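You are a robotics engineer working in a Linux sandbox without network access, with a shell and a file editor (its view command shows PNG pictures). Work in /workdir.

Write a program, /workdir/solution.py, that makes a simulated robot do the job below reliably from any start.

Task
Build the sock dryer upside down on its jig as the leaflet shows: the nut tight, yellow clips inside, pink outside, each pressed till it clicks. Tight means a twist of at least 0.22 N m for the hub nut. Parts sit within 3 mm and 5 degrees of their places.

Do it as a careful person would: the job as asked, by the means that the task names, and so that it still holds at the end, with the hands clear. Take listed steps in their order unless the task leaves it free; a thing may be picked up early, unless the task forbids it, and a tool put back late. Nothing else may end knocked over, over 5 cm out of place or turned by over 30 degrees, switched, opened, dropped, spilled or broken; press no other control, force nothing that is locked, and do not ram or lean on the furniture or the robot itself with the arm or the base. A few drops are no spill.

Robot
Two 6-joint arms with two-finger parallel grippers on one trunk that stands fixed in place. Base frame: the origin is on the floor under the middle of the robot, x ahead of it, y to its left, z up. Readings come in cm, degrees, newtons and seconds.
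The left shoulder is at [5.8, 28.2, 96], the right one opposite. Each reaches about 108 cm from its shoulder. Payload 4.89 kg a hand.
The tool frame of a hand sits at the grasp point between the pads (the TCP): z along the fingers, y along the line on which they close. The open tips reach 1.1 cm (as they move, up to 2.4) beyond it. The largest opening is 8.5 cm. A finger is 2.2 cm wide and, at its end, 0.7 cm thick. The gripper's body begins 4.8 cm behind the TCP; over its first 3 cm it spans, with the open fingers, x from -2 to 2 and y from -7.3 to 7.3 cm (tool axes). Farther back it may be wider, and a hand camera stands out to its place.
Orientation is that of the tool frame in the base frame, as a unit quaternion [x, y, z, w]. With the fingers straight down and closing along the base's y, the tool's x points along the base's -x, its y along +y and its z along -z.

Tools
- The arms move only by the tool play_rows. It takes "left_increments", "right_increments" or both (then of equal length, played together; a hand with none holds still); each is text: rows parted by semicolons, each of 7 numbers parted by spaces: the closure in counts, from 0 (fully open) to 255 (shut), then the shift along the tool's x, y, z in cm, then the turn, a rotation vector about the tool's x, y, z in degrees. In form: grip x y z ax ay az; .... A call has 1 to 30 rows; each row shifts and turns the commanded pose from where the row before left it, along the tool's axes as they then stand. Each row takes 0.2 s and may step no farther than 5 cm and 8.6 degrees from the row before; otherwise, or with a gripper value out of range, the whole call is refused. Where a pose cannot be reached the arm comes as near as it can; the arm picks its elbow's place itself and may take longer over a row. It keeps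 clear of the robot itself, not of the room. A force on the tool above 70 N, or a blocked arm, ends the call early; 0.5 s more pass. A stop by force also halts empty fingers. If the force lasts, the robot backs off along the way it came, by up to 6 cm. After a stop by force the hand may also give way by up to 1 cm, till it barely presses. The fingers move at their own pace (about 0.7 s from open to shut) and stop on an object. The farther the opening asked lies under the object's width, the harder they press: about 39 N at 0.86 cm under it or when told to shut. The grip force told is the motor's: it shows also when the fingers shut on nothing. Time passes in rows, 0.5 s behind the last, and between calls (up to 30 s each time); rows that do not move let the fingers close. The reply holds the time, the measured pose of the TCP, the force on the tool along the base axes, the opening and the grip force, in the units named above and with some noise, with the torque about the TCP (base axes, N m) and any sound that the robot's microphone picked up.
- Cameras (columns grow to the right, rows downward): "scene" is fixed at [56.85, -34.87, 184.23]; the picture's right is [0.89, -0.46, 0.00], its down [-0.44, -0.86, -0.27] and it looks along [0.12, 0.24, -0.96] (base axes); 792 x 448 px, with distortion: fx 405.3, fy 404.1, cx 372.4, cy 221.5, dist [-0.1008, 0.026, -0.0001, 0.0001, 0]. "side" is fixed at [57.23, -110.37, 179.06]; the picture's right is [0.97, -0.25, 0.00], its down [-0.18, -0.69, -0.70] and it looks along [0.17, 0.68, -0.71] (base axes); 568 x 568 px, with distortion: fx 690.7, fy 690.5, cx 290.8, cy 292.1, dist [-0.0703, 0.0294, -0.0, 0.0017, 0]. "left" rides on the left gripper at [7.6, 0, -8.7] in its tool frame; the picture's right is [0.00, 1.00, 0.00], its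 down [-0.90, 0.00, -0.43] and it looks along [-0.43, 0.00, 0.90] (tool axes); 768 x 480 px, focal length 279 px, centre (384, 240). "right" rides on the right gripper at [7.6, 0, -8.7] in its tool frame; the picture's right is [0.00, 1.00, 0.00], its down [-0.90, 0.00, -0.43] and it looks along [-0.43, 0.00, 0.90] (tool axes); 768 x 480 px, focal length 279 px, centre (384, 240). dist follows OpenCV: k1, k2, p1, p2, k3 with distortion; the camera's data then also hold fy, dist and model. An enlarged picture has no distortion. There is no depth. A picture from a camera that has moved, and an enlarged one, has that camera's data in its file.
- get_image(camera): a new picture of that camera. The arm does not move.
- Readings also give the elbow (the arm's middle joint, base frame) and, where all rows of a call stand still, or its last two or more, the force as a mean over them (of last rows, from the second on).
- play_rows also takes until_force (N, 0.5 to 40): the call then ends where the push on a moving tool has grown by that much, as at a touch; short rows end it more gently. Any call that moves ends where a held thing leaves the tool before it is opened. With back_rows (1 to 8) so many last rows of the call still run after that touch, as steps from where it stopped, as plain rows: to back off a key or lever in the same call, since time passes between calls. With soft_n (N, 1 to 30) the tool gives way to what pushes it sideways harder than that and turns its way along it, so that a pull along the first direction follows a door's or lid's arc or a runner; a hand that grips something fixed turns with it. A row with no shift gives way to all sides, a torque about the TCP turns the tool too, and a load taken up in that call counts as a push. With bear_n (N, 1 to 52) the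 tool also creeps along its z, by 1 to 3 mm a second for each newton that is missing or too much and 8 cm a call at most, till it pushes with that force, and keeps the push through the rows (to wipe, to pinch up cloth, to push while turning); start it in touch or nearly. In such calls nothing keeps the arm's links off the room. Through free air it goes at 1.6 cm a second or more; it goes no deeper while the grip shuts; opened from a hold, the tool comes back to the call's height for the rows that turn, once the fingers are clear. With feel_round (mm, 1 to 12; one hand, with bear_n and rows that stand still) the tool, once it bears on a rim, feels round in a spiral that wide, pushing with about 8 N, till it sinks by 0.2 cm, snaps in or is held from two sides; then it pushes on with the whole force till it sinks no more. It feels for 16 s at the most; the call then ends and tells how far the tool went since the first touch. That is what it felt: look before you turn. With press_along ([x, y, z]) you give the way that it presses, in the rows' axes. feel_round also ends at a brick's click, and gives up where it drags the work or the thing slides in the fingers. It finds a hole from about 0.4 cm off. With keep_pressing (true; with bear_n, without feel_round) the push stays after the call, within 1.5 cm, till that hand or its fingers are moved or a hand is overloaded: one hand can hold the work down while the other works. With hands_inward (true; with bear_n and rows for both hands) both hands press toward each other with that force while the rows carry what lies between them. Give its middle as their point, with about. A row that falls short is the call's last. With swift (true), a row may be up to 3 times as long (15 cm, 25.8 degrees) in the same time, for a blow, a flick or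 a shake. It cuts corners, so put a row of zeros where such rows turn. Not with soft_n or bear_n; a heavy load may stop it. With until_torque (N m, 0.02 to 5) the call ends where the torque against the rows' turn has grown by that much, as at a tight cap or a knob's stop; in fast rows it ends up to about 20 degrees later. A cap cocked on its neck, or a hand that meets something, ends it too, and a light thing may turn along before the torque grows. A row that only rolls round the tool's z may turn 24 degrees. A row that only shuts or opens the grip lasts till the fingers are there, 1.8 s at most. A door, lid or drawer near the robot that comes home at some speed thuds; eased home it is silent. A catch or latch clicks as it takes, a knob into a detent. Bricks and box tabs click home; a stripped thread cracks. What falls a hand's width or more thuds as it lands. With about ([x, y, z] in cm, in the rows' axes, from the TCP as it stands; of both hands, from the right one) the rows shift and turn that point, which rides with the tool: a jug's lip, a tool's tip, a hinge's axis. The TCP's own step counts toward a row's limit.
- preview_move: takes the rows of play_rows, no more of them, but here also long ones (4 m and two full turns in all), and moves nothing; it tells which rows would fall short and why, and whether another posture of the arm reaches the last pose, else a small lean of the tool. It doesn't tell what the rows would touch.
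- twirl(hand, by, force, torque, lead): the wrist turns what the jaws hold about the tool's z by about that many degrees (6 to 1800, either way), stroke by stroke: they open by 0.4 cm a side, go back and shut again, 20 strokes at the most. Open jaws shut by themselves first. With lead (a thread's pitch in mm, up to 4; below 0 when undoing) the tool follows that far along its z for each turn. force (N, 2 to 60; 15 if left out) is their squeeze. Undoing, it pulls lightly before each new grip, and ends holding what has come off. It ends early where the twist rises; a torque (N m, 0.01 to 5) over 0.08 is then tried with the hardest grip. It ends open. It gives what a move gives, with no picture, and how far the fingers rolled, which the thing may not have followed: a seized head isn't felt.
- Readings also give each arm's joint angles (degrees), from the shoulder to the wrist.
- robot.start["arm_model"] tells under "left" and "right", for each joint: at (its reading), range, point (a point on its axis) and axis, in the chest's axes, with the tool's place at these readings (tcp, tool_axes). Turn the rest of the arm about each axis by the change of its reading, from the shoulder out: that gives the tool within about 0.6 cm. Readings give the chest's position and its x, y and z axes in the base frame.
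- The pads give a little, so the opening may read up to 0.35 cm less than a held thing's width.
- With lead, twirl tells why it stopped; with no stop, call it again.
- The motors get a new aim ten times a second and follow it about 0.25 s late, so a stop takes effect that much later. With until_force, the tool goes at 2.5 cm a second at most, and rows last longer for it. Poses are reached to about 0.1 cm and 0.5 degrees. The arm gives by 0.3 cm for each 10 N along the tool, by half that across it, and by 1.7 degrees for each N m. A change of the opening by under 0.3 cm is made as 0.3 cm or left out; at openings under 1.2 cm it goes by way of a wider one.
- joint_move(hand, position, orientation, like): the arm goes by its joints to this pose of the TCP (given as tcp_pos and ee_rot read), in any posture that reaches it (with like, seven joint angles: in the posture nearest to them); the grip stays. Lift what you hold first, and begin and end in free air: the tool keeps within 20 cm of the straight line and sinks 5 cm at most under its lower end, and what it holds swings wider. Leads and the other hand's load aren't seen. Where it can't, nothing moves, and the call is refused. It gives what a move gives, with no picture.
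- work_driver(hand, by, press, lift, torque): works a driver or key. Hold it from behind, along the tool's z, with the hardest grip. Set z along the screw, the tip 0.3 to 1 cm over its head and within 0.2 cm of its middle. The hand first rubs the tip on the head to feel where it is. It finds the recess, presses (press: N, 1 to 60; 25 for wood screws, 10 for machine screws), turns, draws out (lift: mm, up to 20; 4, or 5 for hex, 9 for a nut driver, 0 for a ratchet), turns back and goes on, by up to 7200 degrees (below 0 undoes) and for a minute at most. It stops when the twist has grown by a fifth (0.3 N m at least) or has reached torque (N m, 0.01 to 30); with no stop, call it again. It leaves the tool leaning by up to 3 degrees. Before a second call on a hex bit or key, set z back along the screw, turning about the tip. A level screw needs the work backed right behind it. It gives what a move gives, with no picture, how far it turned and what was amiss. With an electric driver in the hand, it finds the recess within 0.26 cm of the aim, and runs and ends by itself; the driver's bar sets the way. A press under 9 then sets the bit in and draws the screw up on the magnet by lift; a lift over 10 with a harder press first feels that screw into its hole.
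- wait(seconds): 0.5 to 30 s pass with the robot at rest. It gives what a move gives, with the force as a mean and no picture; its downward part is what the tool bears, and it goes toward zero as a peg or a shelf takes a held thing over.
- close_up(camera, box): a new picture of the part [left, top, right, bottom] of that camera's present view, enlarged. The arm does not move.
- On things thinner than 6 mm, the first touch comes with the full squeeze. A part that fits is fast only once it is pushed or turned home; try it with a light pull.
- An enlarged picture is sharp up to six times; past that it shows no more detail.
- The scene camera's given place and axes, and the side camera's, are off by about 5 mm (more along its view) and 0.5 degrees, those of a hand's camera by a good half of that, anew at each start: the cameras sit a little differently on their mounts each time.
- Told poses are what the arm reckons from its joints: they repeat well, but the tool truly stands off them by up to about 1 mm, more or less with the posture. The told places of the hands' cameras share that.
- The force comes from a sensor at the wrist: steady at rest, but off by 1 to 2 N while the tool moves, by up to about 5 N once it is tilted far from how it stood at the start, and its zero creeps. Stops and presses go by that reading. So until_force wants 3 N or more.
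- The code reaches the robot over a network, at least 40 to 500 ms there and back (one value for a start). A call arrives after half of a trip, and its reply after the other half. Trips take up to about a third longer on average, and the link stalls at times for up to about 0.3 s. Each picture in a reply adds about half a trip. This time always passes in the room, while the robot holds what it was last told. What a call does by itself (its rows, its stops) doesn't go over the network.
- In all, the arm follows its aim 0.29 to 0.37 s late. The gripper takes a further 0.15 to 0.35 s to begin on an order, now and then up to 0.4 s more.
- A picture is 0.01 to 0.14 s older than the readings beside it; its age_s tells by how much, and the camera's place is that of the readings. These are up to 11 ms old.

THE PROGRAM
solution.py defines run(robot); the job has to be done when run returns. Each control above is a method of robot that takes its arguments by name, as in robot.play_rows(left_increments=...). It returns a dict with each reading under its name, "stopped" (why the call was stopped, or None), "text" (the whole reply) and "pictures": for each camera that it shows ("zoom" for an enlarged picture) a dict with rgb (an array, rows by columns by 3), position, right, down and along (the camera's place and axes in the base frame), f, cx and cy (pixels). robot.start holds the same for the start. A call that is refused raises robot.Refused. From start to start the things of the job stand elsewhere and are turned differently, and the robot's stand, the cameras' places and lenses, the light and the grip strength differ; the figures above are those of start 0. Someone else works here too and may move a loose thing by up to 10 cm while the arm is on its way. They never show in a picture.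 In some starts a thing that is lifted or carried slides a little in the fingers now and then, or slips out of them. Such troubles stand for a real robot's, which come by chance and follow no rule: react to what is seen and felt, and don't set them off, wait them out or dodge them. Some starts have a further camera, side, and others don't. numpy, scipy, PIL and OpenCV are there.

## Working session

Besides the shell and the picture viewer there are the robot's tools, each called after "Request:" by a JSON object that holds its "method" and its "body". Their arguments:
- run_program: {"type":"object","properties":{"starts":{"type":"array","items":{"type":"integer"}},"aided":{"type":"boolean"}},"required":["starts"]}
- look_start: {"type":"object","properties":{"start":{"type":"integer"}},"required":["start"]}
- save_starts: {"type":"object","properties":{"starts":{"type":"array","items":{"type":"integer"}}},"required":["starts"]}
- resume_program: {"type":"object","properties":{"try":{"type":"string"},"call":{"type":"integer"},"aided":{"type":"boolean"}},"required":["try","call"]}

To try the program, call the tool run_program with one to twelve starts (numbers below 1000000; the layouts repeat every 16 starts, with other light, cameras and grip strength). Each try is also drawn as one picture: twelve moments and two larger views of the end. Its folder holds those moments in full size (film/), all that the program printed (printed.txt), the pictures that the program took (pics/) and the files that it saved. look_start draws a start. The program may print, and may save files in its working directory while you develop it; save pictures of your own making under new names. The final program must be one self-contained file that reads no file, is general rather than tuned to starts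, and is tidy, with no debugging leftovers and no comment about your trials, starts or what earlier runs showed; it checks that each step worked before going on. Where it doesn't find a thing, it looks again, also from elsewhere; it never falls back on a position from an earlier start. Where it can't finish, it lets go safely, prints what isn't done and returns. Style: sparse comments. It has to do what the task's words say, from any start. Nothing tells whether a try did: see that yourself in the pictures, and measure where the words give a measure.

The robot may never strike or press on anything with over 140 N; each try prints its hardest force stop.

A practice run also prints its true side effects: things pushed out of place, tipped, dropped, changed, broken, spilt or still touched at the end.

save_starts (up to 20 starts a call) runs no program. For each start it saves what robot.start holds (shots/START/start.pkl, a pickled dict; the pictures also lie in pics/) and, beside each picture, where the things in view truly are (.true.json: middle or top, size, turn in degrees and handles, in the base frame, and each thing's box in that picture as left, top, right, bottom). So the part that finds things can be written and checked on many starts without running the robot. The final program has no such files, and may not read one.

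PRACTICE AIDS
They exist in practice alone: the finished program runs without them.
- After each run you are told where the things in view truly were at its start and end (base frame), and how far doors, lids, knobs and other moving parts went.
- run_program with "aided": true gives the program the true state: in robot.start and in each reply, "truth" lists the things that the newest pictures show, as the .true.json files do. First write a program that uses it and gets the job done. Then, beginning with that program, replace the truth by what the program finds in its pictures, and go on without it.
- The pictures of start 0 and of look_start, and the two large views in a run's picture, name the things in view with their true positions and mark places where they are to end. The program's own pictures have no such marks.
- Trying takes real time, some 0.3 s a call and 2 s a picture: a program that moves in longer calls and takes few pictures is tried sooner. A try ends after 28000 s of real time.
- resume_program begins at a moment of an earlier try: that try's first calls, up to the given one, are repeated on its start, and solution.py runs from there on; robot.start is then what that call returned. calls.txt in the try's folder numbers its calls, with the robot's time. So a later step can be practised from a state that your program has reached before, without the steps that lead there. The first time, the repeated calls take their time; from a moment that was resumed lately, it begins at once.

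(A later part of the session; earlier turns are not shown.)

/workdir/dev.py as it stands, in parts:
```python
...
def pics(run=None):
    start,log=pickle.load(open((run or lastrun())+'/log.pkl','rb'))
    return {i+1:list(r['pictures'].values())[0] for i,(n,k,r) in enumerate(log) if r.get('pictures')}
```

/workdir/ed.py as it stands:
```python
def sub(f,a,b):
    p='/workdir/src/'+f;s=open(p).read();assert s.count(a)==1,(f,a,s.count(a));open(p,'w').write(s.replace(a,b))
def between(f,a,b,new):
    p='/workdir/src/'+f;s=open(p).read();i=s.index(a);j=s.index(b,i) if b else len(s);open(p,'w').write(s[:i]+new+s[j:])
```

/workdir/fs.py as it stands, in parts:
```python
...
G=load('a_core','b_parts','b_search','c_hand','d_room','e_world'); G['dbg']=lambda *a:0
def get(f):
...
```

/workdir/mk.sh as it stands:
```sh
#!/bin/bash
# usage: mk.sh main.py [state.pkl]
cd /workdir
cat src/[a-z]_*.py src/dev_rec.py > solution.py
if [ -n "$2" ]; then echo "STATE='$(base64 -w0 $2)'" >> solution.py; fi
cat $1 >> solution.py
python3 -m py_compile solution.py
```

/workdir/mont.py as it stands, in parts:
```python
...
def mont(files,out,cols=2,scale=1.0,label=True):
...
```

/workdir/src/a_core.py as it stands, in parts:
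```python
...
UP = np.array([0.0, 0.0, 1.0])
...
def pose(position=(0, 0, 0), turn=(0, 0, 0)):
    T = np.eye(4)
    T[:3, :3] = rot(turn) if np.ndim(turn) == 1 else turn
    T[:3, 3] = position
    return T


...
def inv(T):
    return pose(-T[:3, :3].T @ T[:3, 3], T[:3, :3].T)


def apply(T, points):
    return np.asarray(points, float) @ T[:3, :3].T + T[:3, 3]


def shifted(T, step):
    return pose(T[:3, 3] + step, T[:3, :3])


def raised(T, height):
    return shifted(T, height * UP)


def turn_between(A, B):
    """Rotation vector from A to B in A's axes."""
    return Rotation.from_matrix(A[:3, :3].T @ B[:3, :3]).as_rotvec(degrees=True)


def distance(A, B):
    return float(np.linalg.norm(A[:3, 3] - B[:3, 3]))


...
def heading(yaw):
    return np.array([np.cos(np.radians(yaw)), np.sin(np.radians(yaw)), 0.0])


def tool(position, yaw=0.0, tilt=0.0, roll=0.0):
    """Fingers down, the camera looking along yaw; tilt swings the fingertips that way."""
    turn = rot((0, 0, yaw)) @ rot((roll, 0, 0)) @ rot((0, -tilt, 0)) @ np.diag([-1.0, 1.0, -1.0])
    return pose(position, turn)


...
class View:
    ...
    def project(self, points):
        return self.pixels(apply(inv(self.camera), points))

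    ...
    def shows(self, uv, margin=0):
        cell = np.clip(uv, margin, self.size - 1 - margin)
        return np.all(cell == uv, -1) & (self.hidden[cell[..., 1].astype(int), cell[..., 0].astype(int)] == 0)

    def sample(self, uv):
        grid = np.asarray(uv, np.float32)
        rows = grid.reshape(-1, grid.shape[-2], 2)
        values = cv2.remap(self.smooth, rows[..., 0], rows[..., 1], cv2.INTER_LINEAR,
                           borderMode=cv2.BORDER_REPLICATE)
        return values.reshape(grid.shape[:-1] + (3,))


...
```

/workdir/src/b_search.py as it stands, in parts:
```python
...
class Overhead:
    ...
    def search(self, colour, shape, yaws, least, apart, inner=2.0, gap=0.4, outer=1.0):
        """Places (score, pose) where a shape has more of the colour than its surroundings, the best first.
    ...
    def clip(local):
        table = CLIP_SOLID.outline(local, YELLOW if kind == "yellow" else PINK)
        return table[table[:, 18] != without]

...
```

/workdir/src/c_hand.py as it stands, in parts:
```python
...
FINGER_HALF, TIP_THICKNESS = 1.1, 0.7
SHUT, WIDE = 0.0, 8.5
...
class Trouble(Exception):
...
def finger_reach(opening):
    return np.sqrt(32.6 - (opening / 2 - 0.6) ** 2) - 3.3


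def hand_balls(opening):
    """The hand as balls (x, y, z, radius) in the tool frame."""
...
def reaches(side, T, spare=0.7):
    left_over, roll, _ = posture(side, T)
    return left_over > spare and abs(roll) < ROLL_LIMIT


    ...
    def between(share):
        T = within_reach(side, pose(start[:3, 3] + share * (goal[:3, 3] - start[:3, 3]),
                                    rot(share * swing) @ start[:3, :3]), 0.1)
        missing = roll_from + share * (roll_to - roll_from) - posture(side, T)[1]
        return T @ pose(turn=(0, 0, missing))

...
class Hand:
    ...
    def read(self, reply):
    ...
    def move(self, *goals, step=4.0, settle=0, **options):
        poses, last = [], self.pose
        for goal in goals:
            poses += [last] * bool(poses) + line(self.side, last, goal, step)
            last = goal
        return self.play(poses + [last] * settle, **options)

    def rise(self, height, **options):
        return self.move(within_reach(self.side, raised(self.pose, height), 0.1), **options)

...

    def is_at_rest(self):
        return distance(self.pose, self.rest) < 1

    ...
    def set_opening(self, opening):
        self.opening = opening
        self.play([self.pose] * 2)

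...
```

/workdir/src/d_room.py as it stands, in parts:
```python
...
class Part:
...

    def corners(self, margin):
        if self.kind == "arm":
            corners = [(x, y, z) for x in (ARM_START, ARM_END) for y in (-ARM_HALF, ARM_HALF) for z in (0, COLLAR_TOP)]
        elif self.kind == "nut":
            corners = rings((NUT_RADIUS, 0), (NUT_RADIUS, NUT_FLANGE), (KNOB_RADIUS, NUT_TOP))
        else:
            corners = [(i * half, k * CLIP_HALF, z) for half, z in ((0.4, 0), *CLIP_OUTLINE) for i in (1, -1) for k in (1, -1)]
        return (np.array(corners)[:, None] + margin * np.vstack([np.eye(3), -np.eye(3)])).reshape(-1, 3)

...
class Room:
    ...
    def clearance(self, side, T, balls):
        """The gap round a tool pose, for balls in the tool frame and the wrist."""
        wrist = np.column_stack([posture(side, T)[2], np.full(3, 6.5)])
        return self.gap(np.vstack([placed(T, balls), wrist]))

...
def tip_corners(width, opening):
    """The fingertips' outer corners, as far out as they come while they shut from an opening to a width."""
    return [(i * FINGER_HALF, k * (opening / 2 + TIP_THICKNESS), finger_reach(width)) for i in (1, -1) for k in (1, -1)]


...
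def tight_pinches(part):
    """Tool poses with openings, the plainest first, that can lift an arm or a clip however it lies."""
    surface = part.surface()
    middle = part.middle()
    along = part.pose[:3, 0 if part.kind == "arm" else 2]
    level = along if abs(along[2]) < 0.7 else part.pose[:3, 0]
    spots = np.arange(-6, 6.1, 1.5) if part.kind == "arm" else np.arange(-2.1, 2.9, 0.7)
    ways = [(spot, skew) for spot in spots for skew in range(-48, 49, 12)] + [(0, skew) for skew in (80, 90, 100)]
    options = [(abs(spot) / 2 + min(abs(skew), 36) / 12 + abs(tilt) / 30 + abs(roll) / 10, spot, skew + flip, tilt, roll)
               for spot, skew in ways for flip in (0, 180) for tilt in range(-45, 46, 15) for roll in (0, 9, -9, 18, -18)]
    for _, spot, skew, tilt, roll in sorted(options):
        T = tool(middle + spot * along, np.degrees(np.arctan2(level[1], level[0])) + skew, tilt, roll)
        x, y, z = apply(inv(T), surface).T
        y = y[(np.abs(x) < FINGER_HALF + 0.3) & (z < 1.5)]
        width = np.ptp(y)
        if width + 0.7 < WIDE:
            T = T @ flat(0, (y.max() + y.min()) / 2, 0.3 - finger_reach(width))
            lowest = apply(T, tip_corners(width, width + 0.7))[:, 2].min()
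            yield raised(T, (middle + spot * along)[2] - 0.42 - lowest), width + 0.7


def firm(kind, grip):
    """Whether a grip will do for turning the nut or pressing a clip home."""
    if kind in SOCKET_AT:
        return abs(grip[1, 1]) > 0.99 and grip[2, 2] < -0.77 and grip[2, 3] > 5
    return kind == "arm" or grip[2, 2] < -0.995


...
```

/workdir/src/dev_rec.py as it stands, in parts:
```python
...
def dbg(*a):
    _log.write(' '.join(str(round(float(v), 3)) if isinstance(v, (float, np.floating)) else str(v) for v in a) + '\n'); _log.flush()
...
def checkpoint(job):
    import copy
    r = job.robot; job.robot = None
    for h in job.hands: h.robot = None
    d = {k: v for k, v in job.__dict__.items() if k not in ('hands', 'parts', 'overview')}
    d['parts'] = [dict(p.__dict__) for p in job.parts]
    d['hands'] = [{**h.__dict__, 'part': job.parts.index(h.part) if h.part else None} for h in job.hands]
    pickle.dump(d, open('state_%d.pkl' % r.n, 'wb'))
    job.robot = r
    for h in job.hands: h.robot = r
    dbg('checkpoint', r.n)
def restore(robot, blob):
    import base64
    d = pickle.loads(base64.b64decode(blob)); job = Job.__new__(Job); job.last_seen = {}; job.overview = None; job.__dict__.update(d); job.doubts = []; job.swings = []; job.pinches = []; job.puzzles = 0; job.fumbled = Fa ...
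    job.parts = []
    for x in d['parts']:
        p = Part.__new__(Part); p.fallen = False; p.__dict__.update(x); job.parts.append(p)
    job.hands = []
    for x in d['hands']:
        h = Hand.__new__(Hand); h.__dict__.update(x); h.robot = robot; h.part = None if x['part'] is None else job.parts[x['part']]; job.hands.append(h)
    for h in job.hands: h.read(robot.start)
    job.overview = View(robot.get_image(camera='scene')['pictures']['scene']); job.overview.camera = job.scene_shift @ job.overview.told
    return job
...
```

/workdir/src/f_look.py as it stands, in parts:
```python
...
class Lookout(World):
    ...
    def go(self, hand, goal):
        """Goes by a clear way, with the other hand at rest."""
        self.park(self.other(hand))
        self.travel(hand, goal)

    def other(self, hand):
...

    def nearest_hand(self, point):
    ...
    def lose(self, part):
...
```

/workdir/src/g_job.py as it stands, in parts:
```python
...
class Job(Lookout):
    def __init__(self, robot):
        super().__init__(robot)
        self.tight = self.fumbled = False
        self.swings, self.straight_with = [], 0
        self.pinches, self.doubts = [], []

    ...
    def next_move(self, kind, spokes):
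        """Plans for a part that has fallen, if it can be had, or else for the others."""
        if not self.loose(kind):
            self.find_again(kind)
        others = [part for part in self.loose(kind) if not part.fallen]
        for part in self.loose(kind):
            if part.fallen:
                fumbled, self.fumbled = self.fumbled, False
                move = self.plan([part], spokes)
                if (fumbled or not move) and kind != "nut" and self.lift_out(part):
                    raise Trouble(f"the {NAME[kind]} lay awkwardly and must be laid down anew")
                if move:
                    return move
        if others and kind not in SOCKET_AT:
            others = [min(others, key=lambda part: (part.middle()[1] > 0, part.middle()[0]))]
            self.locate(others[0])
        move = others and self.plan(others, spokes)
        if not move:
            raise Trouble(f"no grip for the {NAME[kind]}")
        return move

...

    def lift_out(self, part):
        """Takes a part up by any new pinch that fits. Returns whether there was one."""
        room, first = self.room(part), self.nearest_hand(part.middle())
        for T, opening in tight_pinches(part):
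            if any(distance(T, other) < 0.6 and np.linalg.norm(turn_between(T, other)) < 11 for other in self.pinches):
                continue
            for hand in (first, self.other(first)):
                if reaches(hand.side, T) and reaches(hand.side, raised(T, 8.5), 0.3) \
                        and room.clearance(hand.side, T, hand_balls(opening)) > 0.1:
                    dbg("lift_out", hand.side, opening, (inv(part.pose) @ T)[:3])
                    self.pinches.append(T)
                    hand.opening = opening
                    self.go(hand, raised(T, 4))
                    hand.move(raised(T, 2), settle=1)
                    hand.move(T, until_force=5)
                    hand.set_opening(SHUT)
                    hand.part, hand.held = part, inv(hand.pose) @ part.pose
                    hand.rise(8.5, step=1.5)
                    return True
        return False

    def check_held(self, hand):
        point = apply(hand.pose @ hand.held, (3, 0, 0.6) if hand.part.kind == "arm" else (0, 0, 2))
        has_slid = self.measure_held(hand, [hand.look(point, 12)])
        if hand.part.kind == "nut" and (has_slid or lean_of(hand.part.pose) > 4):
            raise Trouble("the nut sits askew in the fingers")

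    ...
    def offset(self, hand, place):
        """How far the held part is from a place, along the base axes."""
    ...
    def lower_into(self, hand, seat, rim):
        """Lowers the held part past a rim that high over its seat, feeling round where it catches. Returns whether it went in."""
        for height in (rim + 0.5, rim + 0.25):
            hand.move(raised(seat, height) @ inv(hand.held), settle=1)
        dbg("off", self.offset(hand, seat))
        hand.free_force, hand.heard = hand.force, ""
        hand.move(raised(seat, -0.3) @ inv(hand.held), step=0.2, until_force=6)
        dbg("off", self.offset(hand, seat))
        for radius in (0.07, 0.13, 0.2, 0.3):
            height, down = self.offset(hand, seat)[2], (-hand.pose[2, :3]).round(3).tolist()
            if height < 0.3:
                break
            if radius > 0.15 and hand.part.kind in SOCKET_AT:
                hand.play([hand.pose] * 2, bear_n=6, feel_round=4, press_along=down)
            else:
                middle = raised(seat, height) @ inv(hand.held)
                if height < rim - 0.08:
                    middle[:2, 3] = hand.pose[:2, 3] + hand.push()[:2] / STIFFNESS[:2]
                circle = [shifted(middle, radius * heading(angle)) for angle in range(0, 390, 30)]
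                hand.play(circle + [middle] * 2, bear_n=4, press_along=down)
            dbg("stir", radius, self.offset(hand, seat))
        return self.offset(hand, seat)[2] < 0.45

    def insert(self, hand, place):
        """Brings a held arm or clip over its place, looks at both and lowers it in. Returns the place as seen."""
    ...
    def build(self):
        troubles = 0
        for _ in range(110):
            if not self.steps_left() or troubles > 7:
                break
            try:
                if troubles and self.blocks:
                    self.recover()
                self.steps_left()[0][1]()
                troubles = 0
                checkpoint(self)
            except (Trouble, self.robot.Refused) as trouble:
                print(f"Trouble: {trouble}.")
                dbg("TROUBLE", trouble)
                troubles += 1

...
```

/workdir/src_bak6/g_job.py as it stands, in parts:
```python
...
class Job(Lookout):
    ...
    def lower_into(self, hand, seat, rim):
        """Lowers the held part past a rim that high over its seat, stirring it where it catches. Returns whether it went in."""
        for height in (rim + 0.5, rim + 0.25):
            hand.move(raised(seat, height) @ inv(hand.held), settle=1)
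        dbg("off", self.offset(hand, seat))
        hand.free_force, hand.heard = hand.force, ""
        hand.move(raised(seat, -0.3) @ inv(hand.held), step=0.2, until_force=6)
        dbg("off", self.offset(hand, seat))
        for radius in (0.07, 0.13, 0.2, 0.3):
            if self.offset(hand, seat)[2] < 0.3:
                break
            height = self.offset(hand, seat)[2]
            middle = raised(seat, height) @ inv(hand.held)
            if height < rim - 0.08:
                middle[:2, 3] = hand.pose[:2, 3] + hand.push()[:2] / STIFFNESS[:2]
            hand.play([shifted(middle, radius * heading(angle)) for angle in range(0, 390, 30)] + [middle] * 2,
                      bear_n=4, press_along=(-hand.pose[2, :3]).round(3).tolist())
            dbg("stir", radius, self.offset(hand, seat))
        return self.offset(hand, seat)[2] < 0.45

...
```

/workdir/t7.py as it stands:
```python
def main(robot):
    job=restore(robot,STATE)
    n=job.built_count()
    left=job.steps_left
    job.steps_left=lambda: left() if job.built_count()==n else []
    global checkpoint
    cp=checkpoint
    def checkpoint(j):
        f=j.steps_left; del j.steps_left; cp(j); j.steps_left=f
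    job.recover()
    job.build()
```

```bash
cd /workdir; python3 - <<'E'
from ed import *
sub('d_room.py','if width + 0.7 < WIDE:','if width < 3.2:')
sub('d_room.py','for skew in range(-48, 49, 12)]','for skew in range(-36, 37, 12)]')
sub('d_room.py','''def firm(kind, grip):''','''def fingertip_presses(part):
    """Tool poses, the plainest first, with the shut fingertips on top of an arm or a clip."""
    surface, middle = part.surface(), part.middle()
    top = np.array([*middle[:2], surface[np.linalg.norm((surface - middle)[:, :2], axis=1) < 1.3, 2].max()])
    for tilt in (0, 12, -12, 24, -24, 36, -36):
        for yaw in range(0, 360, 30):
            T = tool((0, 0, 0), yaw, tilt)
            yield shifted(T, top - apply(T, (np.sign(tilt) * FINGER_HALF, 0, finger_reach(SHUT))))


def firm(kind, grip):''')
between('g_job.py','    def lift_out(self, part):','    def check_held(self, hand):','''    def hand_for(self, room, T, opening, step=(0, 0, 0)):
        """A hand that can be at a pose not tried before, and a step away from it, or None."""
        if not any(distance(T, other) < 0.6 and np.linalg.norm(turn_between(T, other)) < 11 for other in self.tried):
            first = self.nearest_hand(T[:3, 3])
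            for hand in (first, self.other(first)):
                if all(reaches(hand.side, at) and reaches(hand.side, raised(at, 8.5), 0.3)
                       and room.clearance(hand.side, at, hand_balls(opening)) > 0.1
                       for at in (shifted(T, share * np.array(step)) for share in (0, 0.5, 1))):
                    self.tried.append(T)
                    return hand

    def lift_out(self, part):
        """Takes a part up by any new pinch that fits. Returns whether there was one."""
        room = self.room(part)
        for T, opening in tight_pinches(part):
            hand = self.hand_for(room, T, opening)
            if hand:
                dbg("lift_out", hand.side, opening, (inv(part.pose) @ T)[:3])
                hand.opening = opening
                self.go(hand, raised(T, 4))
                hand.move(raised(T, 2), settle=1)
                hand.move(T, until_force=5)
                hand.set_opening(max(SHUT, opening - 2.2))
                hand.part, hand.held = part, inv(hand.pose) @ part.pose
                hand.rise(1.5, step=0.75)
                hand.opening = SHUT
                hand.rise(7, step=1.5)
                return True
        return False

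    def drag(self, part):
        """Draws a part toward free room with the shut fingertips pressed on it. Returns whether there was a way."""
        room = self.room(part)
        for step in ways_out(room, self.nearest_hand(part.middle()).side, part):
            for T in fingertip_presses(part):
                hand = self.hand_for(room, T, SHUT, step)
                if hand:
                    dbg("drag", hand.side, step, T[:3])
                    hand.opening = SHUT
                    self.go(hand, raised(T, 4))
                    hand.move(raised(T, 1), settle=1)
                    hand.move(raised(T, -0.8), step=0.2, until_force=3)
                    hand.move(shifted(hand.pose, step), step=0.25, bear_n=3, press_along=hand.downward())
                    hand.rise(4, step=1.5)
                    part.pose = shifted(part.pose, step)
                    self.lose(part)
                    return True
        return False

''')
sub('g_job.py','''kind != "nut" and self.lift_out(part):''','''kind != "nut" and (self.lift_out(part) or self.drag(part)):''')
sub('g_job.py','self.pinches, self.doubts = [], []','self.tried, self.doubts = [], []')
sub('g_job.py','''            height, down = self.offset(hand, seat)[2], (-hand.pose[2, :3]).round(3).tolist()
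''','''            height = self.offset(hand, seat)[2]
''')
s=open('src/g_job.py').read().replace('press_along=down','press_along=hand.downward()').replace('troubles > 7','troubles > 11'); open('src/g_job.py','w').write(s)
sub('c_hand.py','''    def is_at_rest(self):''','''    def downward(self):
        return (-self.pose[2, :3]).round(3).tolist()

    def is_at_rest(self):''')
open('src/e_world.py','a').write('''

def ways_out(room, side, part):
    """Level steps by which a part can slide to where the fingers have room round it, the best first."""
    surface = part.surface() + 0.3 * UP
    pinches = list(itertools.islice(tight_pinches(part), 24))

    def gap(step):
        return room.gap(np.column_stack([surface + step, np.zeros(len(surface))]))

    def worth(step):
        spare = max((room.clearance(side, shifted(T, step), hand_balls(opening + 1)) for T, opening in pinches), default=0)
        return min(spare, 0.4) - 0.04 * np.linalg.norm(step)

    steps = [length * heading(yaw) for length in (1.5, 2.5, 4) for yaw in range(0, 360, 15)]
    steps = [step for step in steps if min(gap(share * step) for share in (0.25, 0.5, 0.75, 1)) > min(0.0, gap(0)) - 0.1]
    return sorted(steps, key=worth, reverse=True)
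''')
sub('a_core.py','import copy\n','import copy\nimport itertools\n')
sub('dev_rec.py','job.pinches = []','job.tried = []')
E
cat > /tmp/i.py <<'E'
import sys; sys.path.insert(0,'/workdir')
from fs import *
s=get('sets/035_start58_520.pkl'); w=s['world']; T,fit=G['fit_fallen'](s['views'],s['kind'],s['near'],w.room())
p=G['Part']('yellow',T); t=time.time(); print(np.round(G['ways_out'](w.room(),'left',p)[:8],2),time.time()-t)
for k,T in enumerate(G['fingertip_presses'](p)):
    if k%12==0: print(T[:3,3], G['apply'](T,G['tip_corners'](0,0)).round(2).tolist(), w.room().clearance('left',T,G['hand_balls'](0)))
E
python3 /tmp/i.py; ./mk.sh t7.py runs/035_start58/state_468.pkl
```

```text
[[-2.41  0.65  0.  ]
 [-2.83  2.83  0.  ]
 [-3.46  2.    0.  ]
 [-3.86  1.04  0.  ]
 [-4.    0.    0.  ]
 [-3.86 -1.04  0.  ]
 [-3.46 -2.    0.  ]
 [-2.83 -2.83  0.  ]] 0.24633312225341797
[81.75555973  1.12116016 79.18710306] [[80.66, 1.82, 76.81], [80.66, 0.42, 76.81], [82.86, 1.82, 76.81], [82.86, 0.42, 76.81]] -0.9779501215117746
[82.3371023   1.12116016 79.3638403 ] [[81.76, 1.82, 76.81], [81.76, 0.42, 76.81], [83.91, 1.82, 77.27], [83.91, 0.42, 77.27]] -1.0614059187174898
[81.17401715  1.12116016 79.3638403 ] [[79.6, 1.82, 77.27], [79.6, 0.42, 77.27], [81.76, 1.82, 76.81], [81.76, 0.42, 76.81]] -0.8638795236905364
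[81.79322868  1.12116016 79.42892206] [[81.76, 1.82, 76.81], [81.76, 0.42, 76.81], [83.77, 1.82, 77.7], [83.77, 0.42, 77.7]] -0.598705976603321
[81.71789078  1.12116016 79.42892206] [[79.75, 1.82, 77.7], [79.75, 0.42, 77.7], [81.76, 1.82, 76.81], [81.76, 0.42, 76.81]] -1.8242020376364922
[81.24770874  1.12116016 79.37950393] [[81.76, 1.82, 76.81], [81.76, 0.42, 76.81], [83.54, 1.82, 78.1], [83.54, 0.42, 78.1]] -0.5273834537761051
[82.26341072  1.12116016 79.37950393] [[79.98, 1.82, 78.1], [79.98, 0.42, 78.1], [81.76, 1.82, 76.81], [81.76, 0.42, 76.81]] -1.584286719222494
```

```bash
cd /workdir; python3 - <<'E'
from ed import *
between('d_room.py','def fingertip_presses(part):','def firm(kind, grip):','''def fingertip_presses(part):
    """Tool poses, the plainest first, with the shut fingertips on top of an arm or a clip."""
    surface = part.surface()
    options = [(abs(spot - 0.5) + (abs(tilt) + abs(roll)) / 15, spot, yaw, tilt, roll) for spot in (0.5, 1.7, -0.8)
               for yaw in range(0, 360, 30) for tilt in (0, 15, -15, 30, -30) for roll in (0, 15, -15, 30, -30)]
    for _, spot, yaw, tilt, roll in sorted(options):
        top = part.middle() + spot * part.along()
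        top[2] = surface[np.linalg.norm((surface - top)[:, :2], axis=1) < 1.3, 2].max()
        T = tool((0, 0, 0), yaw, tilt, roll)
        corners = apply(T, tip_corners(SHUT, SHUT))
        yield shifted(T, top - corners[corners[:, 2] < corners[:, 2].min() + 0.05].mean(0))


''')
sub('d_room.py','''    def corners(self, margin):''','''    def along(self):
        return self.pose[:3, 0 if self.kind == "arm" else 2]

    def corners(self, margin):''')
sub('d_room.py','''    surface = part.surface()
    middle = part.middle()
    along = part.pose[:3, 0 if part.kind == "arm" else 2]
''','''    surface, middle, along = part.surface(), part.middle(), part.along()
''')
sub('g_job.py','''part.middle()).side, part):''','''part.middle()).side, part)[:8]:''')
E
./mk.sh t7.py runs/035_start58/state_468.pkl
```

```text
(no output)
```

Request:
{"method": "resume_program", "body": {"try": "035_start58", "call": 468}}

```text
start 58: the program ran to its end; ended at 1386 s after 119 calls; force stops 0; side effects: none; picture: runs/037_start58/film.png
truly, at the start (base frame, cm): dryer arm middle [66.9, 12.9, 74.7], turned 83.0 degrees; dryer arm middle [71.9, -39.5, 74.7], turned 96.0 degrees; dryer arm middle [71.0, 20.7, 74.7], turned 88.0 degrees; dryer arm middle [70.6, -24.8, 74.7], turned -18.0 degrees; dryer arm middle [99.6, 11.3, 74.7], turned 3.0 degrees; dryer arm middle [102.6, -53.9, 74.7], turned 0.0 degrees; hub nut middle [78.3, 22.0, 75.2], turned -88.0 degrees; yellow sock clip middle [85.0, 28.0, 78.0], turned -90.0 degrees; yellow sock clip middle [85.0, 22.5, 78.0], turned -90.0 degrees; yellow sock clip middle [85.0, 17.0, 78.0], turned -90.0 degrees; yellow sock clip middle [90.6, 28.0, 78.0], turned -90.0 degrees; yellow sock clip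 middle [90.6, 22.5, 78.0], turned -90.0 degrees; yellow sock clip middle [90.6, 17.0, 78.0], turned -90.0 degrees; pink sock clip middle [85.0, -35.0, 78.0], turned -90.0 degrees; pink sock clip middle [85.0, -40.5, 78.0], turned -90.0 degrees; pink sock clip middle [85.0, -46.0, 78.0], turned -90.0 degrees
truly, at the end (base frame, cm): dryer arm middle [75.7, -4.6, 76.3], turned 150.0 degrees; dryer arm middle [83.3, -17.7, 76.3], turned -90.0 degrees; dryer arm middle [90.9, -4.6, 76.3], turned 30.0 degrees; dryer arm middle [75.7, -13.3, 76.3], turned -150.0 degrees; dryer arm middle [90.9, -13.3, 76.3], turned -30.0 degrees; dryer arm middle [83.3, -0.2, 76.3], turned 90.0 degrees; hub nut middle [83.3, -8.9, 78.0], turned 16.0 degrees; yellow sock clip middle [75.4, -4.4, 79.4], turned 150.0 degrees; yellow sock clip middle [83.3, 0.1, 79.4], turned -90.0 degrees; yellow sock clip middle [91.2, -4.4, 79.4], turned -150.0 degrees; yellow sock clip middle [90.6, 28.0, 78.0], turned -90.0 degrees; yellow sock clip middle [83.3, -18.0, 79.4], turned 90.0 degrees; yellow sock clip middle [91.1, -13.5, 79.4], turned -30.0 degrees; pink sock clip middle [85.0, -35.0, 78.0], turned -90.0 degrees; pink sock clip middle [85.0, -40.5, 78.0], turned -90.0 degrees; pink sock clip middle [85.0, -46.0, 78.0], turned -90.0 degrees
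Trouble: the yellow clip lay awkwardly and must be laid down anew.
Trouble: the yellow clip lay awkwardly and must be laid down anew.
Trouble: the yellow clip lay awkwardly and must be laid down anew.
```

```bash
cd /workdir; grep -v "wait r\|get_image\|close_up" runs/037_start58/log.txt | cut -c1-260 | sed -n '/^plan/,/^held/p' | head -90; python3 - <<'E'
from dev import *; from mont import mont
P=pics('runs/037_start58'); z=[i for i in P if 'f' in P[i]]
import re
L=open('runs/037_start58/log.txt').read().split('\n')
ids=[int(re.search(r'#(\d+)',L[i-3]).group(1)) for i,l in enumerate(L) if l.startswith('inspect')]
print(ids)
mont([P[i]['rgb'][...,::-1].copy() for i in ids],'/tmp/m.png',2,0.8)
E
```

```text
plan yellow inf left False
lift_out left 3.839 [[ 0.387 -0.338  0.858 -2.645]
 [-0.461  0.735  0.498 -1.532]
 [-0.799 -0.588  0.129  1.241]]
   #14 play_ l t 1140.3 [80.64, 3.16, 82.74] F [-1.4, 0.3, -0.1] M [-0.02, -0.15, 0.01] w 3.88 0.1  
   #15 play_ l t 1141.6 [80.71, 3.05, 80.78] F [-1.4, 0.4, 0.1] M [-0.04, -0.14, 0.0] w 3.88 0.1  
   #16 play_ l t 1143.3 [80.72, 3.07, 78.78] F [-1.5, 0.2, -0.1] M [-0.02, -0.15, 0.01] w 3.88 0.1 {'until_force': 5} 
   #17 play_ l t 1145.2 [80.71, 3.07, 78.78] F [-1.2, 0.5, -0.2] M [-0.06, -0.11, -0.02] w 1.6 0.0  
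   #18 play_ l t 1146.5 [80.71, 3.06, 80.34] F [-1.1, 0.3, -1.1] M [-0.04, -0.16, -0.02] w 1.6 0.1  
   #19 play_ l t 1148.4 [80.73, 3.08, 87.24] F [-1.4, -0.3, -0.7] M [0.04, -0.17, 0.03] w 0.0 33.3  
TROUBLE the yellow clip lay awkwardly and must be laid down anew
   #21 play_ l t 1151.4 [80.73, 3.08, 87.23] F [-1.1, -0.4, -0.6] M [0.04, -0.13, 0.03] w 2.39 0.0  
checkpoint 22
   #23 play_ l t 1155.5 [84.71, -0.57, 88.95] F [0.2, 0.1, -1.1] M [-0.01, 0.05, 0.0] w 2.39 0.0  
spots yellow [81.693  1.104 74.   ] [array([82.096,  1.808, 75.5  ]), array([81.647, -1.103, 75.5  ])]
   #25 play_ l t 1160.2 [82.06, 0.9, 90.48] F [-0.5, -0.1, -0.9] M [0.02, -0.05, 0.02] w 2.39 0.0  
   #27 play_ l t 1164.6 [81.31, 2.32, 90.56] F [0.3, -0.5, -1.0] M [0.08, 0.05, 0.0] w 2.39 0.1  
   #29 play_ l t 1168.9 [82.92, 2.37, 90.51] F [-0.4, -0.3, -0.9] M [0.04, -0.05, 0.02] w 2.39 0.0  
inspect yellow [82.096  1.808 75.5  ] (array([[-0.062,  0.997, -0.054, 81.999],
       [ 0.104, -0.047, -0.993,  4.56 ],
       [-0.993, -0.067, -0.101, 76.127]]), 0.5673575129533679, 772, '')
settled [0. 0. 0.] 
   #31 play_ l t 1179.7 [40.0, 38.21, 103.81] F [-0.2, -0.6, -0.5] M [0.09, -0.03, 0.02] w 2.39 0.1  
plan yellow inf left False
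lift_out left 3.258 [[ 0.691 -0.405  0.6   -2.51 ]
 [ 0.535  0.843 -0.047  0.341]
 [-0.486  0.354  0.799 -0.333]]
   #33 play_ l t 1189.3 [82.63, 4.66, 82.71] F [-0.9, -2.2, 0.0] M [0.25, -0.1, 0.04] w 3.19 0.1  
   #34 play_ l t 1190.6 [82.53, 4.66, 80.61] F [-0.9, -2.6, -0.4] M [0.23, -0.08, 0.04] w 3.19 0.1  
   #35 play_ l t 1192.3 [82.53, 4.65, 78.62] F [-0.1, -2.5, 0.0] M [0.26, -0.02, -0.03] w 3.19 0.1 {'until_force': 5} 
   #36 play_ l t 1194.2 [82.57, 4.64, 78.88] F [0.2, -3.5, 4.5] M [0.28, -0.16, 0.02] w 1.1 1.0  
   #37 play_ l t 1195.6 [82.47, 4.63, 80.16] F [-0.7, -2.6, -0.1] M [0.27, -0.08, 0.01] w 1.06 0.1  
   #38 play_ l t 1197.5 [82.48, 4.56, 87.16] F [-0.4, -2.7, -0.7] M [0.22, -0.04, -0.03] w 0.0 34.1  
TROUBLE the yellow clip lay awkwardly and must be laid down anew
   #40 play_ l t 1200.4 [82.48, 4.56, 87.13] F [-0.3, -2.9, -0.6] M [0.24, -0.03, -0.04] w 2.39 0.0  
checkpoint 41
   #42 play_ l t 1206.0 [84.62, -0.49, 89.03] F [-0.3, 0.6, -1.4] M [-0.09, -0.02, 0.02] w 2.39 0.2  
spots yellow [81.701  1.114 74.   ] []
   #44 play_ l t 1211.4 [39.98, 37.9, 104.06] F [0.0, -0.8, -1.4] M [0.11, 0.02, 0.01] w 2.39 0.1  
spots yellow None []
   #46 play_ r t 1216.5 [76.21, -7.51, 88.96] F [0.0, 0.4, -0.6] M [-0.05, -0.01, 0.03] w 2.36 0.0  
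spots yellow [73.247 -9.014 74.   ] []
   #48 play_ r t 1219.5 [94.67, -9.25, 89.29] F [-0.6, -0.3, -1.8] M [0.06, -0.17, 0.04] w 2.36 0.1  
spots yellow [95.247 -9.046 73.998] []
   #50 play_ r t 1225.4 [40.15, -38.21, 104.07] F [-0.2, 0.5, -0.6] M [-0.07, -0.04, 0.02] w 2.36 0.2  
   #51 play_ l t 1229.7 [76.63, 18.07, 88.98] F [0.3, -0.2, -1.5] M [0.02, 0.05, 0.01] w 2.39 0.0  
spots yellow [73.288 18.986 74.001] [array([80.689,  0.271, 75.5  ])]
   #53 play_ l t 1234.3 [80.56, -0.71, 90.55] F [-0.2, 0.7, -1.4] M [-0.1, -0.01, 0.01] w 2.39 0.2  
   #55 play_ l t 1238.6 [79.95, 0.71, 90.42] F [0.0, 0.0, -0.9] M [0.0, 0.02, 0.0] w 2.39 0.2  
   #57 play_ l t 1243.1 [81.49, 0.92, 90.54] F [-0.5, 0.4, -1.5] M [-0.05, -0.06, 0.01] w 2.39 0.0  
inspect yellow [80.689  0.271 75.5  ] (array([[ 0.032,  0.902, -0.431, 82.274],
       [ 0.119, -0.432, -0.894,  3.943],
       [-0.992, -0.023, -0.121, 76.191]]), 0.6459854014598541, 822, '')
settled [-0.028  0.006 -0.171] 
   #59 play_ l t 1256.8 [39.98, 37.96, 103.94] F [-0.4, 0.7, -1.2] M [-0.11, -0.05, 0.0] w 2.39 0.1  
plan yellow inf left False
lift_out right 1.88 [[-0.386 -0.     0.923 -2.333]
 [ 0.     1.     0.     0.   ]
 [-0.923 -0.    -0.386  4.865]]
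   #61 play_ r t 1264.5 [80.17, -0.63, 81.8] F [-1.1, -0.2, -0.9] M [0.08, -0.21, -0.05] w 1.86 0.1  
   #62 play_ r t 1265.8 [79.99, -0.66, 79.73] F [-0.7, -0.2, -1.8] M [0.12, -0.18, -0.02] w 1.86 0.2  
   #63 play_ r t 1267.5 [79.97, -0.65, 77.72] F [-0.2, 0.5, -1.7] M [0.04, -0.13, 0.0] w 1.86 0.1 {'until_force': 5} 
   #64 play_ r t 1269.4 [79.96, -0.65, 77.71] F [-0.4, 0.0, -1.6] M [0.09, -0.15, 0.0] w 1.22 41.7  
   #65 play_ r t 1270.7 [80.03, -0.67, 79.22] F [0.1, -0.1, -2.7] M [0.17, -0.12, 0.0] w 1.22 41.9  
   #66 play_ r t 1272.8 [80.02, -0.67, 86.15] F [-0.3, 0.2, -2.9] M [0.14, -0.18, -0.03] w 1.22 41.7  
TROUBLE the yellow clip lay awkwardly and must be laid down anew
   #69 play_ r t 1277.9 [72.66, 6.75, 80.93] F [-0.4, 0.7, -1.2] M [-0.02, -0.08, -0.02] w 1.22 41.3  
   #70 play_ r t 1280.8 [72.68, 6.73, 76.89] F [-0.4, 0.6, 0.2] M [-0.05, -0.13, -0.06] w 1.22 42.1 {'until_force': 4} ["stopped in row 2 (right hand): the force on the tool changed by as much as was asked; the commanded pose now lies on the row's line, as far
   #71 play_ r t 1282.6 [72.68, 6.73, 76.9] F [-0.5, 0.5, -0.3] M [-0.04, -0.11, -0.04] w 2.36 0.0  
   #72 play_ r t 1284.1 [72.65, 6.71, 80.97] F [-0.6, 1.1, -1.4] M [-0.05, -0.11, -0.05] w 2.36 0.0  
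checkpoint 72
   #73 play_ r t 1289.4 [40.06, -38.0, 104.1] F [0.4, 1.0, -0.9] M [-0.14, 0.05, 0.02] w 2.36 0.0  
   #74 play_ l t 1293.9 [75.77, 6.93, 88.98] F [-0.4, 0.1, -0.7] M [-0.01, -0.04, 0.01] w 2.39 0.0  
spots yellow [72.754  8.491 74.   ] [array([72.646,  9.021, 75.5  ]), array([72.61,  6.22, 75.5 ])]
   #76 play_ l t 1298.7 [72.67, 8.0, 90.5] F [0.0, -0.3, -1.1] M [0.03, 0.02, 0.01] w 2.39 0.2  
   #78 play_ l t 1303.2 [71.77, 9.55, 90.5] F [-0.7, -0.7, -1.0] M [0.09, -0.1, 0.01] w 2.39 0.1  
   #80 play_ l t 1307.5 [73.48, 9.6, 90.47] F [-0.2, 0.3, -1.0] M [-0.05, -0.01, 0.01] w 2.39 0.0  
inspect yellow [72.646  9.021 75.5  ] (array([[-0.036,  0.999, -0.001, 72.642],
       [ 0.118,  0.003, -0.993, 11.892],
       [-0.992, -0.036, -0.118, 75.356]]), 0.6651053864168618, 854, '')
settled [-0.043 -0.011 -0.136] 
   #82 play_ l t 1318.7 [40.05, 38.24, 103.75] F [-0.1, 0.2, -1.0] M [-0.02, 0.0, 0.0] w 2.39 0.0  
plan yellow 11.924 left (array([-2.209, -0.   ,  5.777]), array([ 0.569, -0.   ,  0.822]), array([ 0.822,  0.   , -0.569]), array([85.003, 17.061, 74.6  ]), None)
   #84 play_ l t 1325.3 [72.65, 6.06, 81.33] F [-0.3, 0.6, -1.5] M [0.05, -0.06, -0.02] w 2.81 0.0  
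measure yellow [ 0.037  0.131  0.024  0.009  0.002 -0.275] 0.991 117 
   #86 play_ l t 1326.8 [72.64, 5.94, 80.96] F [-0.1, 0.0, -1.2] M [0.1, -0.03, 0.0] w 2.81 0.0  
   #87 play_ l t 1329.4 [72.7, 6.04, 76.68] F [-0.2, 1.0, -1.4] M [0.01, -0.04, -0.02] w 2.81 0.0 {'until_force': 5} 
   #88 play_ l t 1331.3 [72.7, 6.04, 76.7] F [-0.3, 1.6, -1.3] M [-0.05, -0.04, 0.0] w 1.22 41.6  
   #89 play_ l t 1332.6 [72.71, 6.06, 78.17] F [0.1, 1.0, -2.2] M [0.07, -0.01, 0.02] w 1.22 41.9  
   #90 play_ l t 1339.7 [83.03, 15.19, 82.39] F [-1.8, 2.3, -0.8] M [-0.15, -0.2, -0.35] w 1.22 41.5  
[11, 28, 56, 79]
```

View /tmp/m.png

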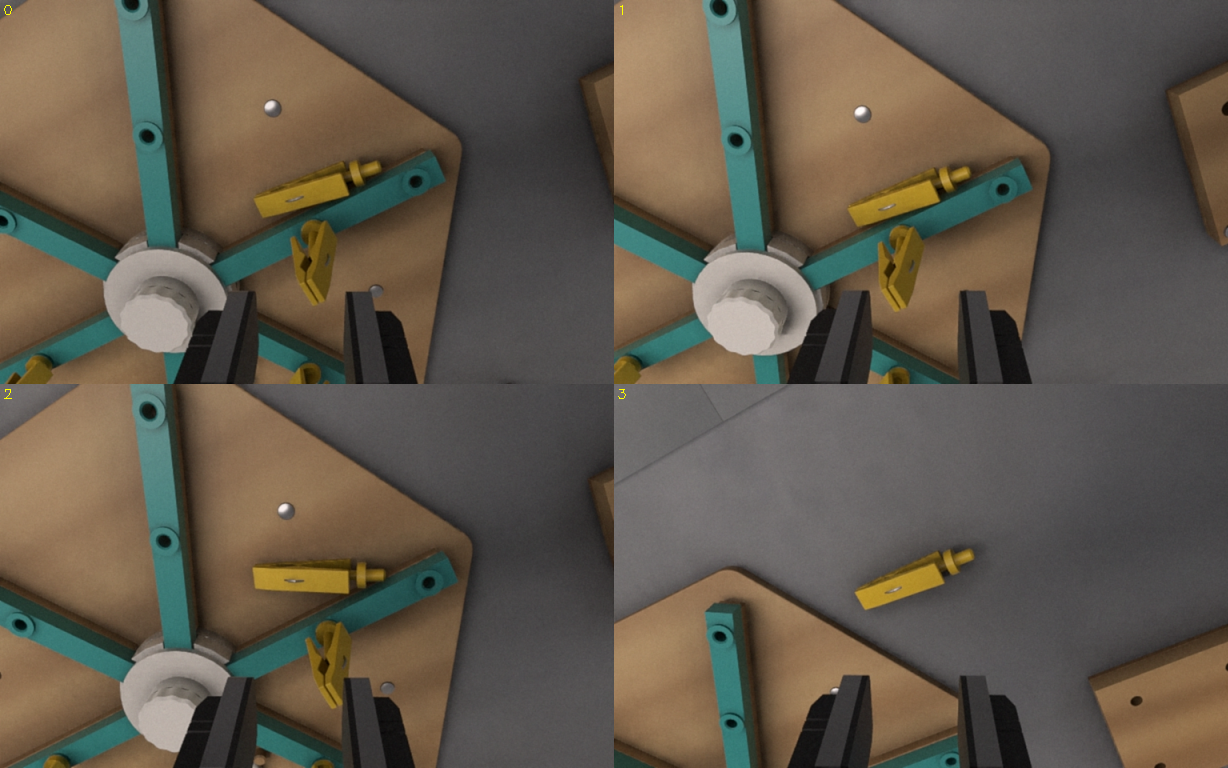

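```bash
cd /workdir; python3 - <<'E'
from ed import *
sub('d_room.py','if width < 3.2:','if width < 2.45:')
E
./mk.sh t7.py runs/035_start58/state_468.pkl
cat > /tmp/j.py <<'E'
import sys; sys.path.insert(0,'/workdir')
from fs import *
def am(rgb):
    r,g,b=np.moveaxis(rgb,-1,0); m=(r+g+b)/3+10
    return np.minimum(2*g-r-b,2*(r-b))/m, (r-b)/m, (g-b)/m, (r-g)/m
seen=set()
for f in sorted(glob.glob('sets/*')):
    s=get(f)
    if s['kind']!='yellow' or (s['share'] or 0)<0.55: continue
    J=s['world'].jig; out=[]
    for v in s['views']:
        uv=v.project(G['apply'](s['place'],[(x,0,z) for z in np.arange(2.2,6.2,0.2) for x in (-0.2,0.2)])); ok=v.shows(uv)
        wp=G['apply'](J,[r*G['heading'](a)+(0,0,0.8) for a in (60,120,180,240,300) for r in (7,9,11,14)]); wu=v.project(wp); wk=v.shows(wu,3)
        if ok.sum()<5 or wk.sum()<3: continue
        c=v.sample(uv)[ok]; w=v.sample(wu)[wk]
        a=am(c); b=am(w)
        out.append('y %.2f/%.2f gb %.2f/%.2f'%(np.median(a[0]),np.median(b[0]),np.median(a[2]),np.median(b[2])))
    print(f[5:-4],' | '.join(out))
E
python3 /tmp/j.py
```

```text
026_start0_358 y 0.54/0.03 gb 0.76/0.22
028_start7_022 y 0.63/0.10 gb 0.75/0.20 | y 0.51/0.10 gb 0.60/0.21 | y 0.56/0.08 gb 0.66/0.16
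028_start7_073 y 0.56/0.09 gb 0.66/0.17 | y 0.59/0.10 gb 0.70/0.20 | y 0.42/0.09 gb 0.50/0.16
028_start7_162 y 0.66/0.10 gb 0.78/0.21 | y 0.57/0.09 gb 0.66/0.20
028_start7_202 y 0.52/0.11 gb 0.65/0.20 | y 0.61/0.10 gb 0.74/0.20 | y 0.59/0.09 gb 0.72/0.16
028_start7_247 y 0.61/0.10 gb 0.74/0.21 | y 0.45/0.09 gb 0.56/0.17
028_start7_291 y 0.64/0.10 gb 0.76/0.20 | y 0.58/0.10 gb 0.70/0.21 | y 0.52/0.09 gb 0.66/0.17
028_start7_335 y 0.45/0.08 gb 0.56/0.17 | y 0.56/0.10 gb 0.69/0.21 | y 0.53/0.08 gb 0.65/0.17
028_start7_367 y 0.53/0.08 gb 0.63/0.17 | y 0.51/0.09 gb 0.61/0.20 | y 0.47/0.08 gb 0.57/0.17
028_start7_430 y 0.65/0.10 gb 0.76/0.20 | y 0.55/0.08 gb 0.65/0.17
029_start7_024 y 0.56/0.09 gb 0.70/0.18 | y 0.59/0.10 gb 0.72/0.20 | y 0.55/0.08 gb 0.68/0.16
029_start7_046 y 0.52/0.09 gb 0.65/0.21 | y 0.61/0.10 gb 0.75/0.20
029_start7_066 y 0.52/0.10 gb 0.66/0.21 | y 0.61/0.09 gb 0.74/0.20
029_start7_085 y 0.50/0.09 gb 0.63/0.20 | y 0.62/0.09 gb 0.75/0.20
029_start7_167 y 0.64/0.10 gb 0.76/0.20 | y 0.64/0.10 gb 0.77/0.20 | y 0.42/0.09 gb 0.49/0.17
029_start7_218 y 0.50/0.10 gb 0.61/0.20 | y 0.54/0.11 gb 0.65/0.20 | y 0.60/0.09 gb 0.72/0.19
034_start54_287 y 0.47/0.06 gb 0.71/0.26
035_start55_394 y 0.56/0.05 gb 0.78/0.22 | y 0.55/0.05 gb 0.77/0.24
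035_start55_440 y 0.56/0.05 gb 0.77/0.23 | y 0.47/0.05 gb 0.67/0.20
035_start58_394 y 0.44/0.01 gb 0.74/0.26 | y 0.41/0.00 gb 0.70/0.24 | y 0.36/0.01 gb 0.68/0.22
035_start58_416 y 0.44/0.00 gb 0.74/0.24 | y 0.31/0.01 gb 0.55/0.22
035_start58_439 y 0.50/0.01 gb 0.78/0.25 | y 0.47/-0.00 gb 0.74/0.22
```

Request:
{"method": "resume_program", "body": {"try": "035_start58", "call": 468}}

```text
start 58: the program ran to its end; ended at 1804 s after 268 calls; force stops 0; side effects: none; picture: runs/038_start58/film.png
truly, at the start (base frame, cm): dryer arm middle [66.9, 12.9, 74.7], turned 83.0 degrees; dryer arm middle [71.9, -39.5, 74.7], turned 96.0 degrees; dryer arm middle [71.0, 20.7, 74.7], turned 88.0 degrees; dryer arm middle [70.6, -24.8, 74.7], turned -18.0 degrees; dryer arm middle [99.6, 11.3, 74.7], turned 3.0 degrees; dryer arm middle [102.6, -53.9, 74.7], turned 0.0 degrees; hub nut middle [78.3, 22.0, 75.2], turned -88.0 degrees; yellow sock clip middle [85.0, 28.0, 78.0], turned -90.0 degrees; yellow sock clip middle [85.0, 22.5, 78.0], turned -90.0 degrees; yellow sock clip middle [85.0, 17.0, 78.0], turned -90.0 degrees; yellow sock clip middle [90.6, 28.0, 78.0], turned -90.0 degrees; yellow sock clip middle [90.6, 22.5, 78.0], turned -90.0 degrees; yellow sock clip middle [90.6, 17.0, 78.0], turned -90.0 degrees; pink sock clip middle [85.0, -35.0, 78.0], turned -90.0 degrees; pink sock clip middle [85.0, -40.5, 78.0], turned -90.0 degrees; pink sock clip middle [85.0, -46.0, 78.0], turned -90.0 degrees
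truly, at the end (base frame, cm): dryer arm middle [75.7, -4.6, 76.3], turned 150.0 degrees; dryer arm middle [83.3, -17.7, 76.3], turned -90.0 degrees; dryer arm middle [90.9, -4.6, 76.3], turned 30.0 degrees; dryer arm middle [75.7, -13.3, 76.3], turned -150.0 degrees; dryer arm middle [90.8, -13.3, 76.3], turned -30.0 degrees; dryer arm middle [83.3, -0.2, 76.3], turned 90.0 degrees; hub nut middle [83.3, -9.0, 78.0], turned 16.0 degrees; yellow sock clip middle [75.4, -4.4, 79.4], turned -30.0 degrees; yellow sock clip middle [83.3, 0.1, 79.4], turned -90.0 degrees; yellow sock clip middle [91.2, -4.4, 79.4], turned -150.0 degrees; yellow sock clip middle [90.6, 28.0, 78.0], turned -90.0 degrees; yellow sock clip middle [83.3, -18.1, 79.4], turned 90.0 degrees; yellow sock clip middle [91.1, -13.5, 79.4], turned -30.0 degrees; pink sock clip middle [85.0, -35.0, 78.0], turned -90.0 degrees; pink sock clip middle [85.0, -40.5, 78.0], turned -90.0 degrees; pink sock clip middle [85.0, -46.0, 78.0], turned -90.0 degrees
Trouble: the yellow clip lay awkwardly and must be laid down anew.
Trouble: the yellow clip lay awkwardly and must be laid down anew.
Trouble: the yellow clip lay awkwardly and must be laid down anew.
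Trouble: the yellow clip lay awkwardly and must be laid down anew.
Trouble: the yellow clip lay awkwardly and must be laid down anew.
Trouble: the yellow clip lay awkwardly and must be laid down anew.
Trouble: the yellow clip lay awkwardly and must be laid down anew.
Trouble: the yellow clip lay awkwardly and must be laid down anew.
Trouble: the yellow clip lay awkwardly and must be laid down anew.
Trouble: the left hand was stopped on its way.
```

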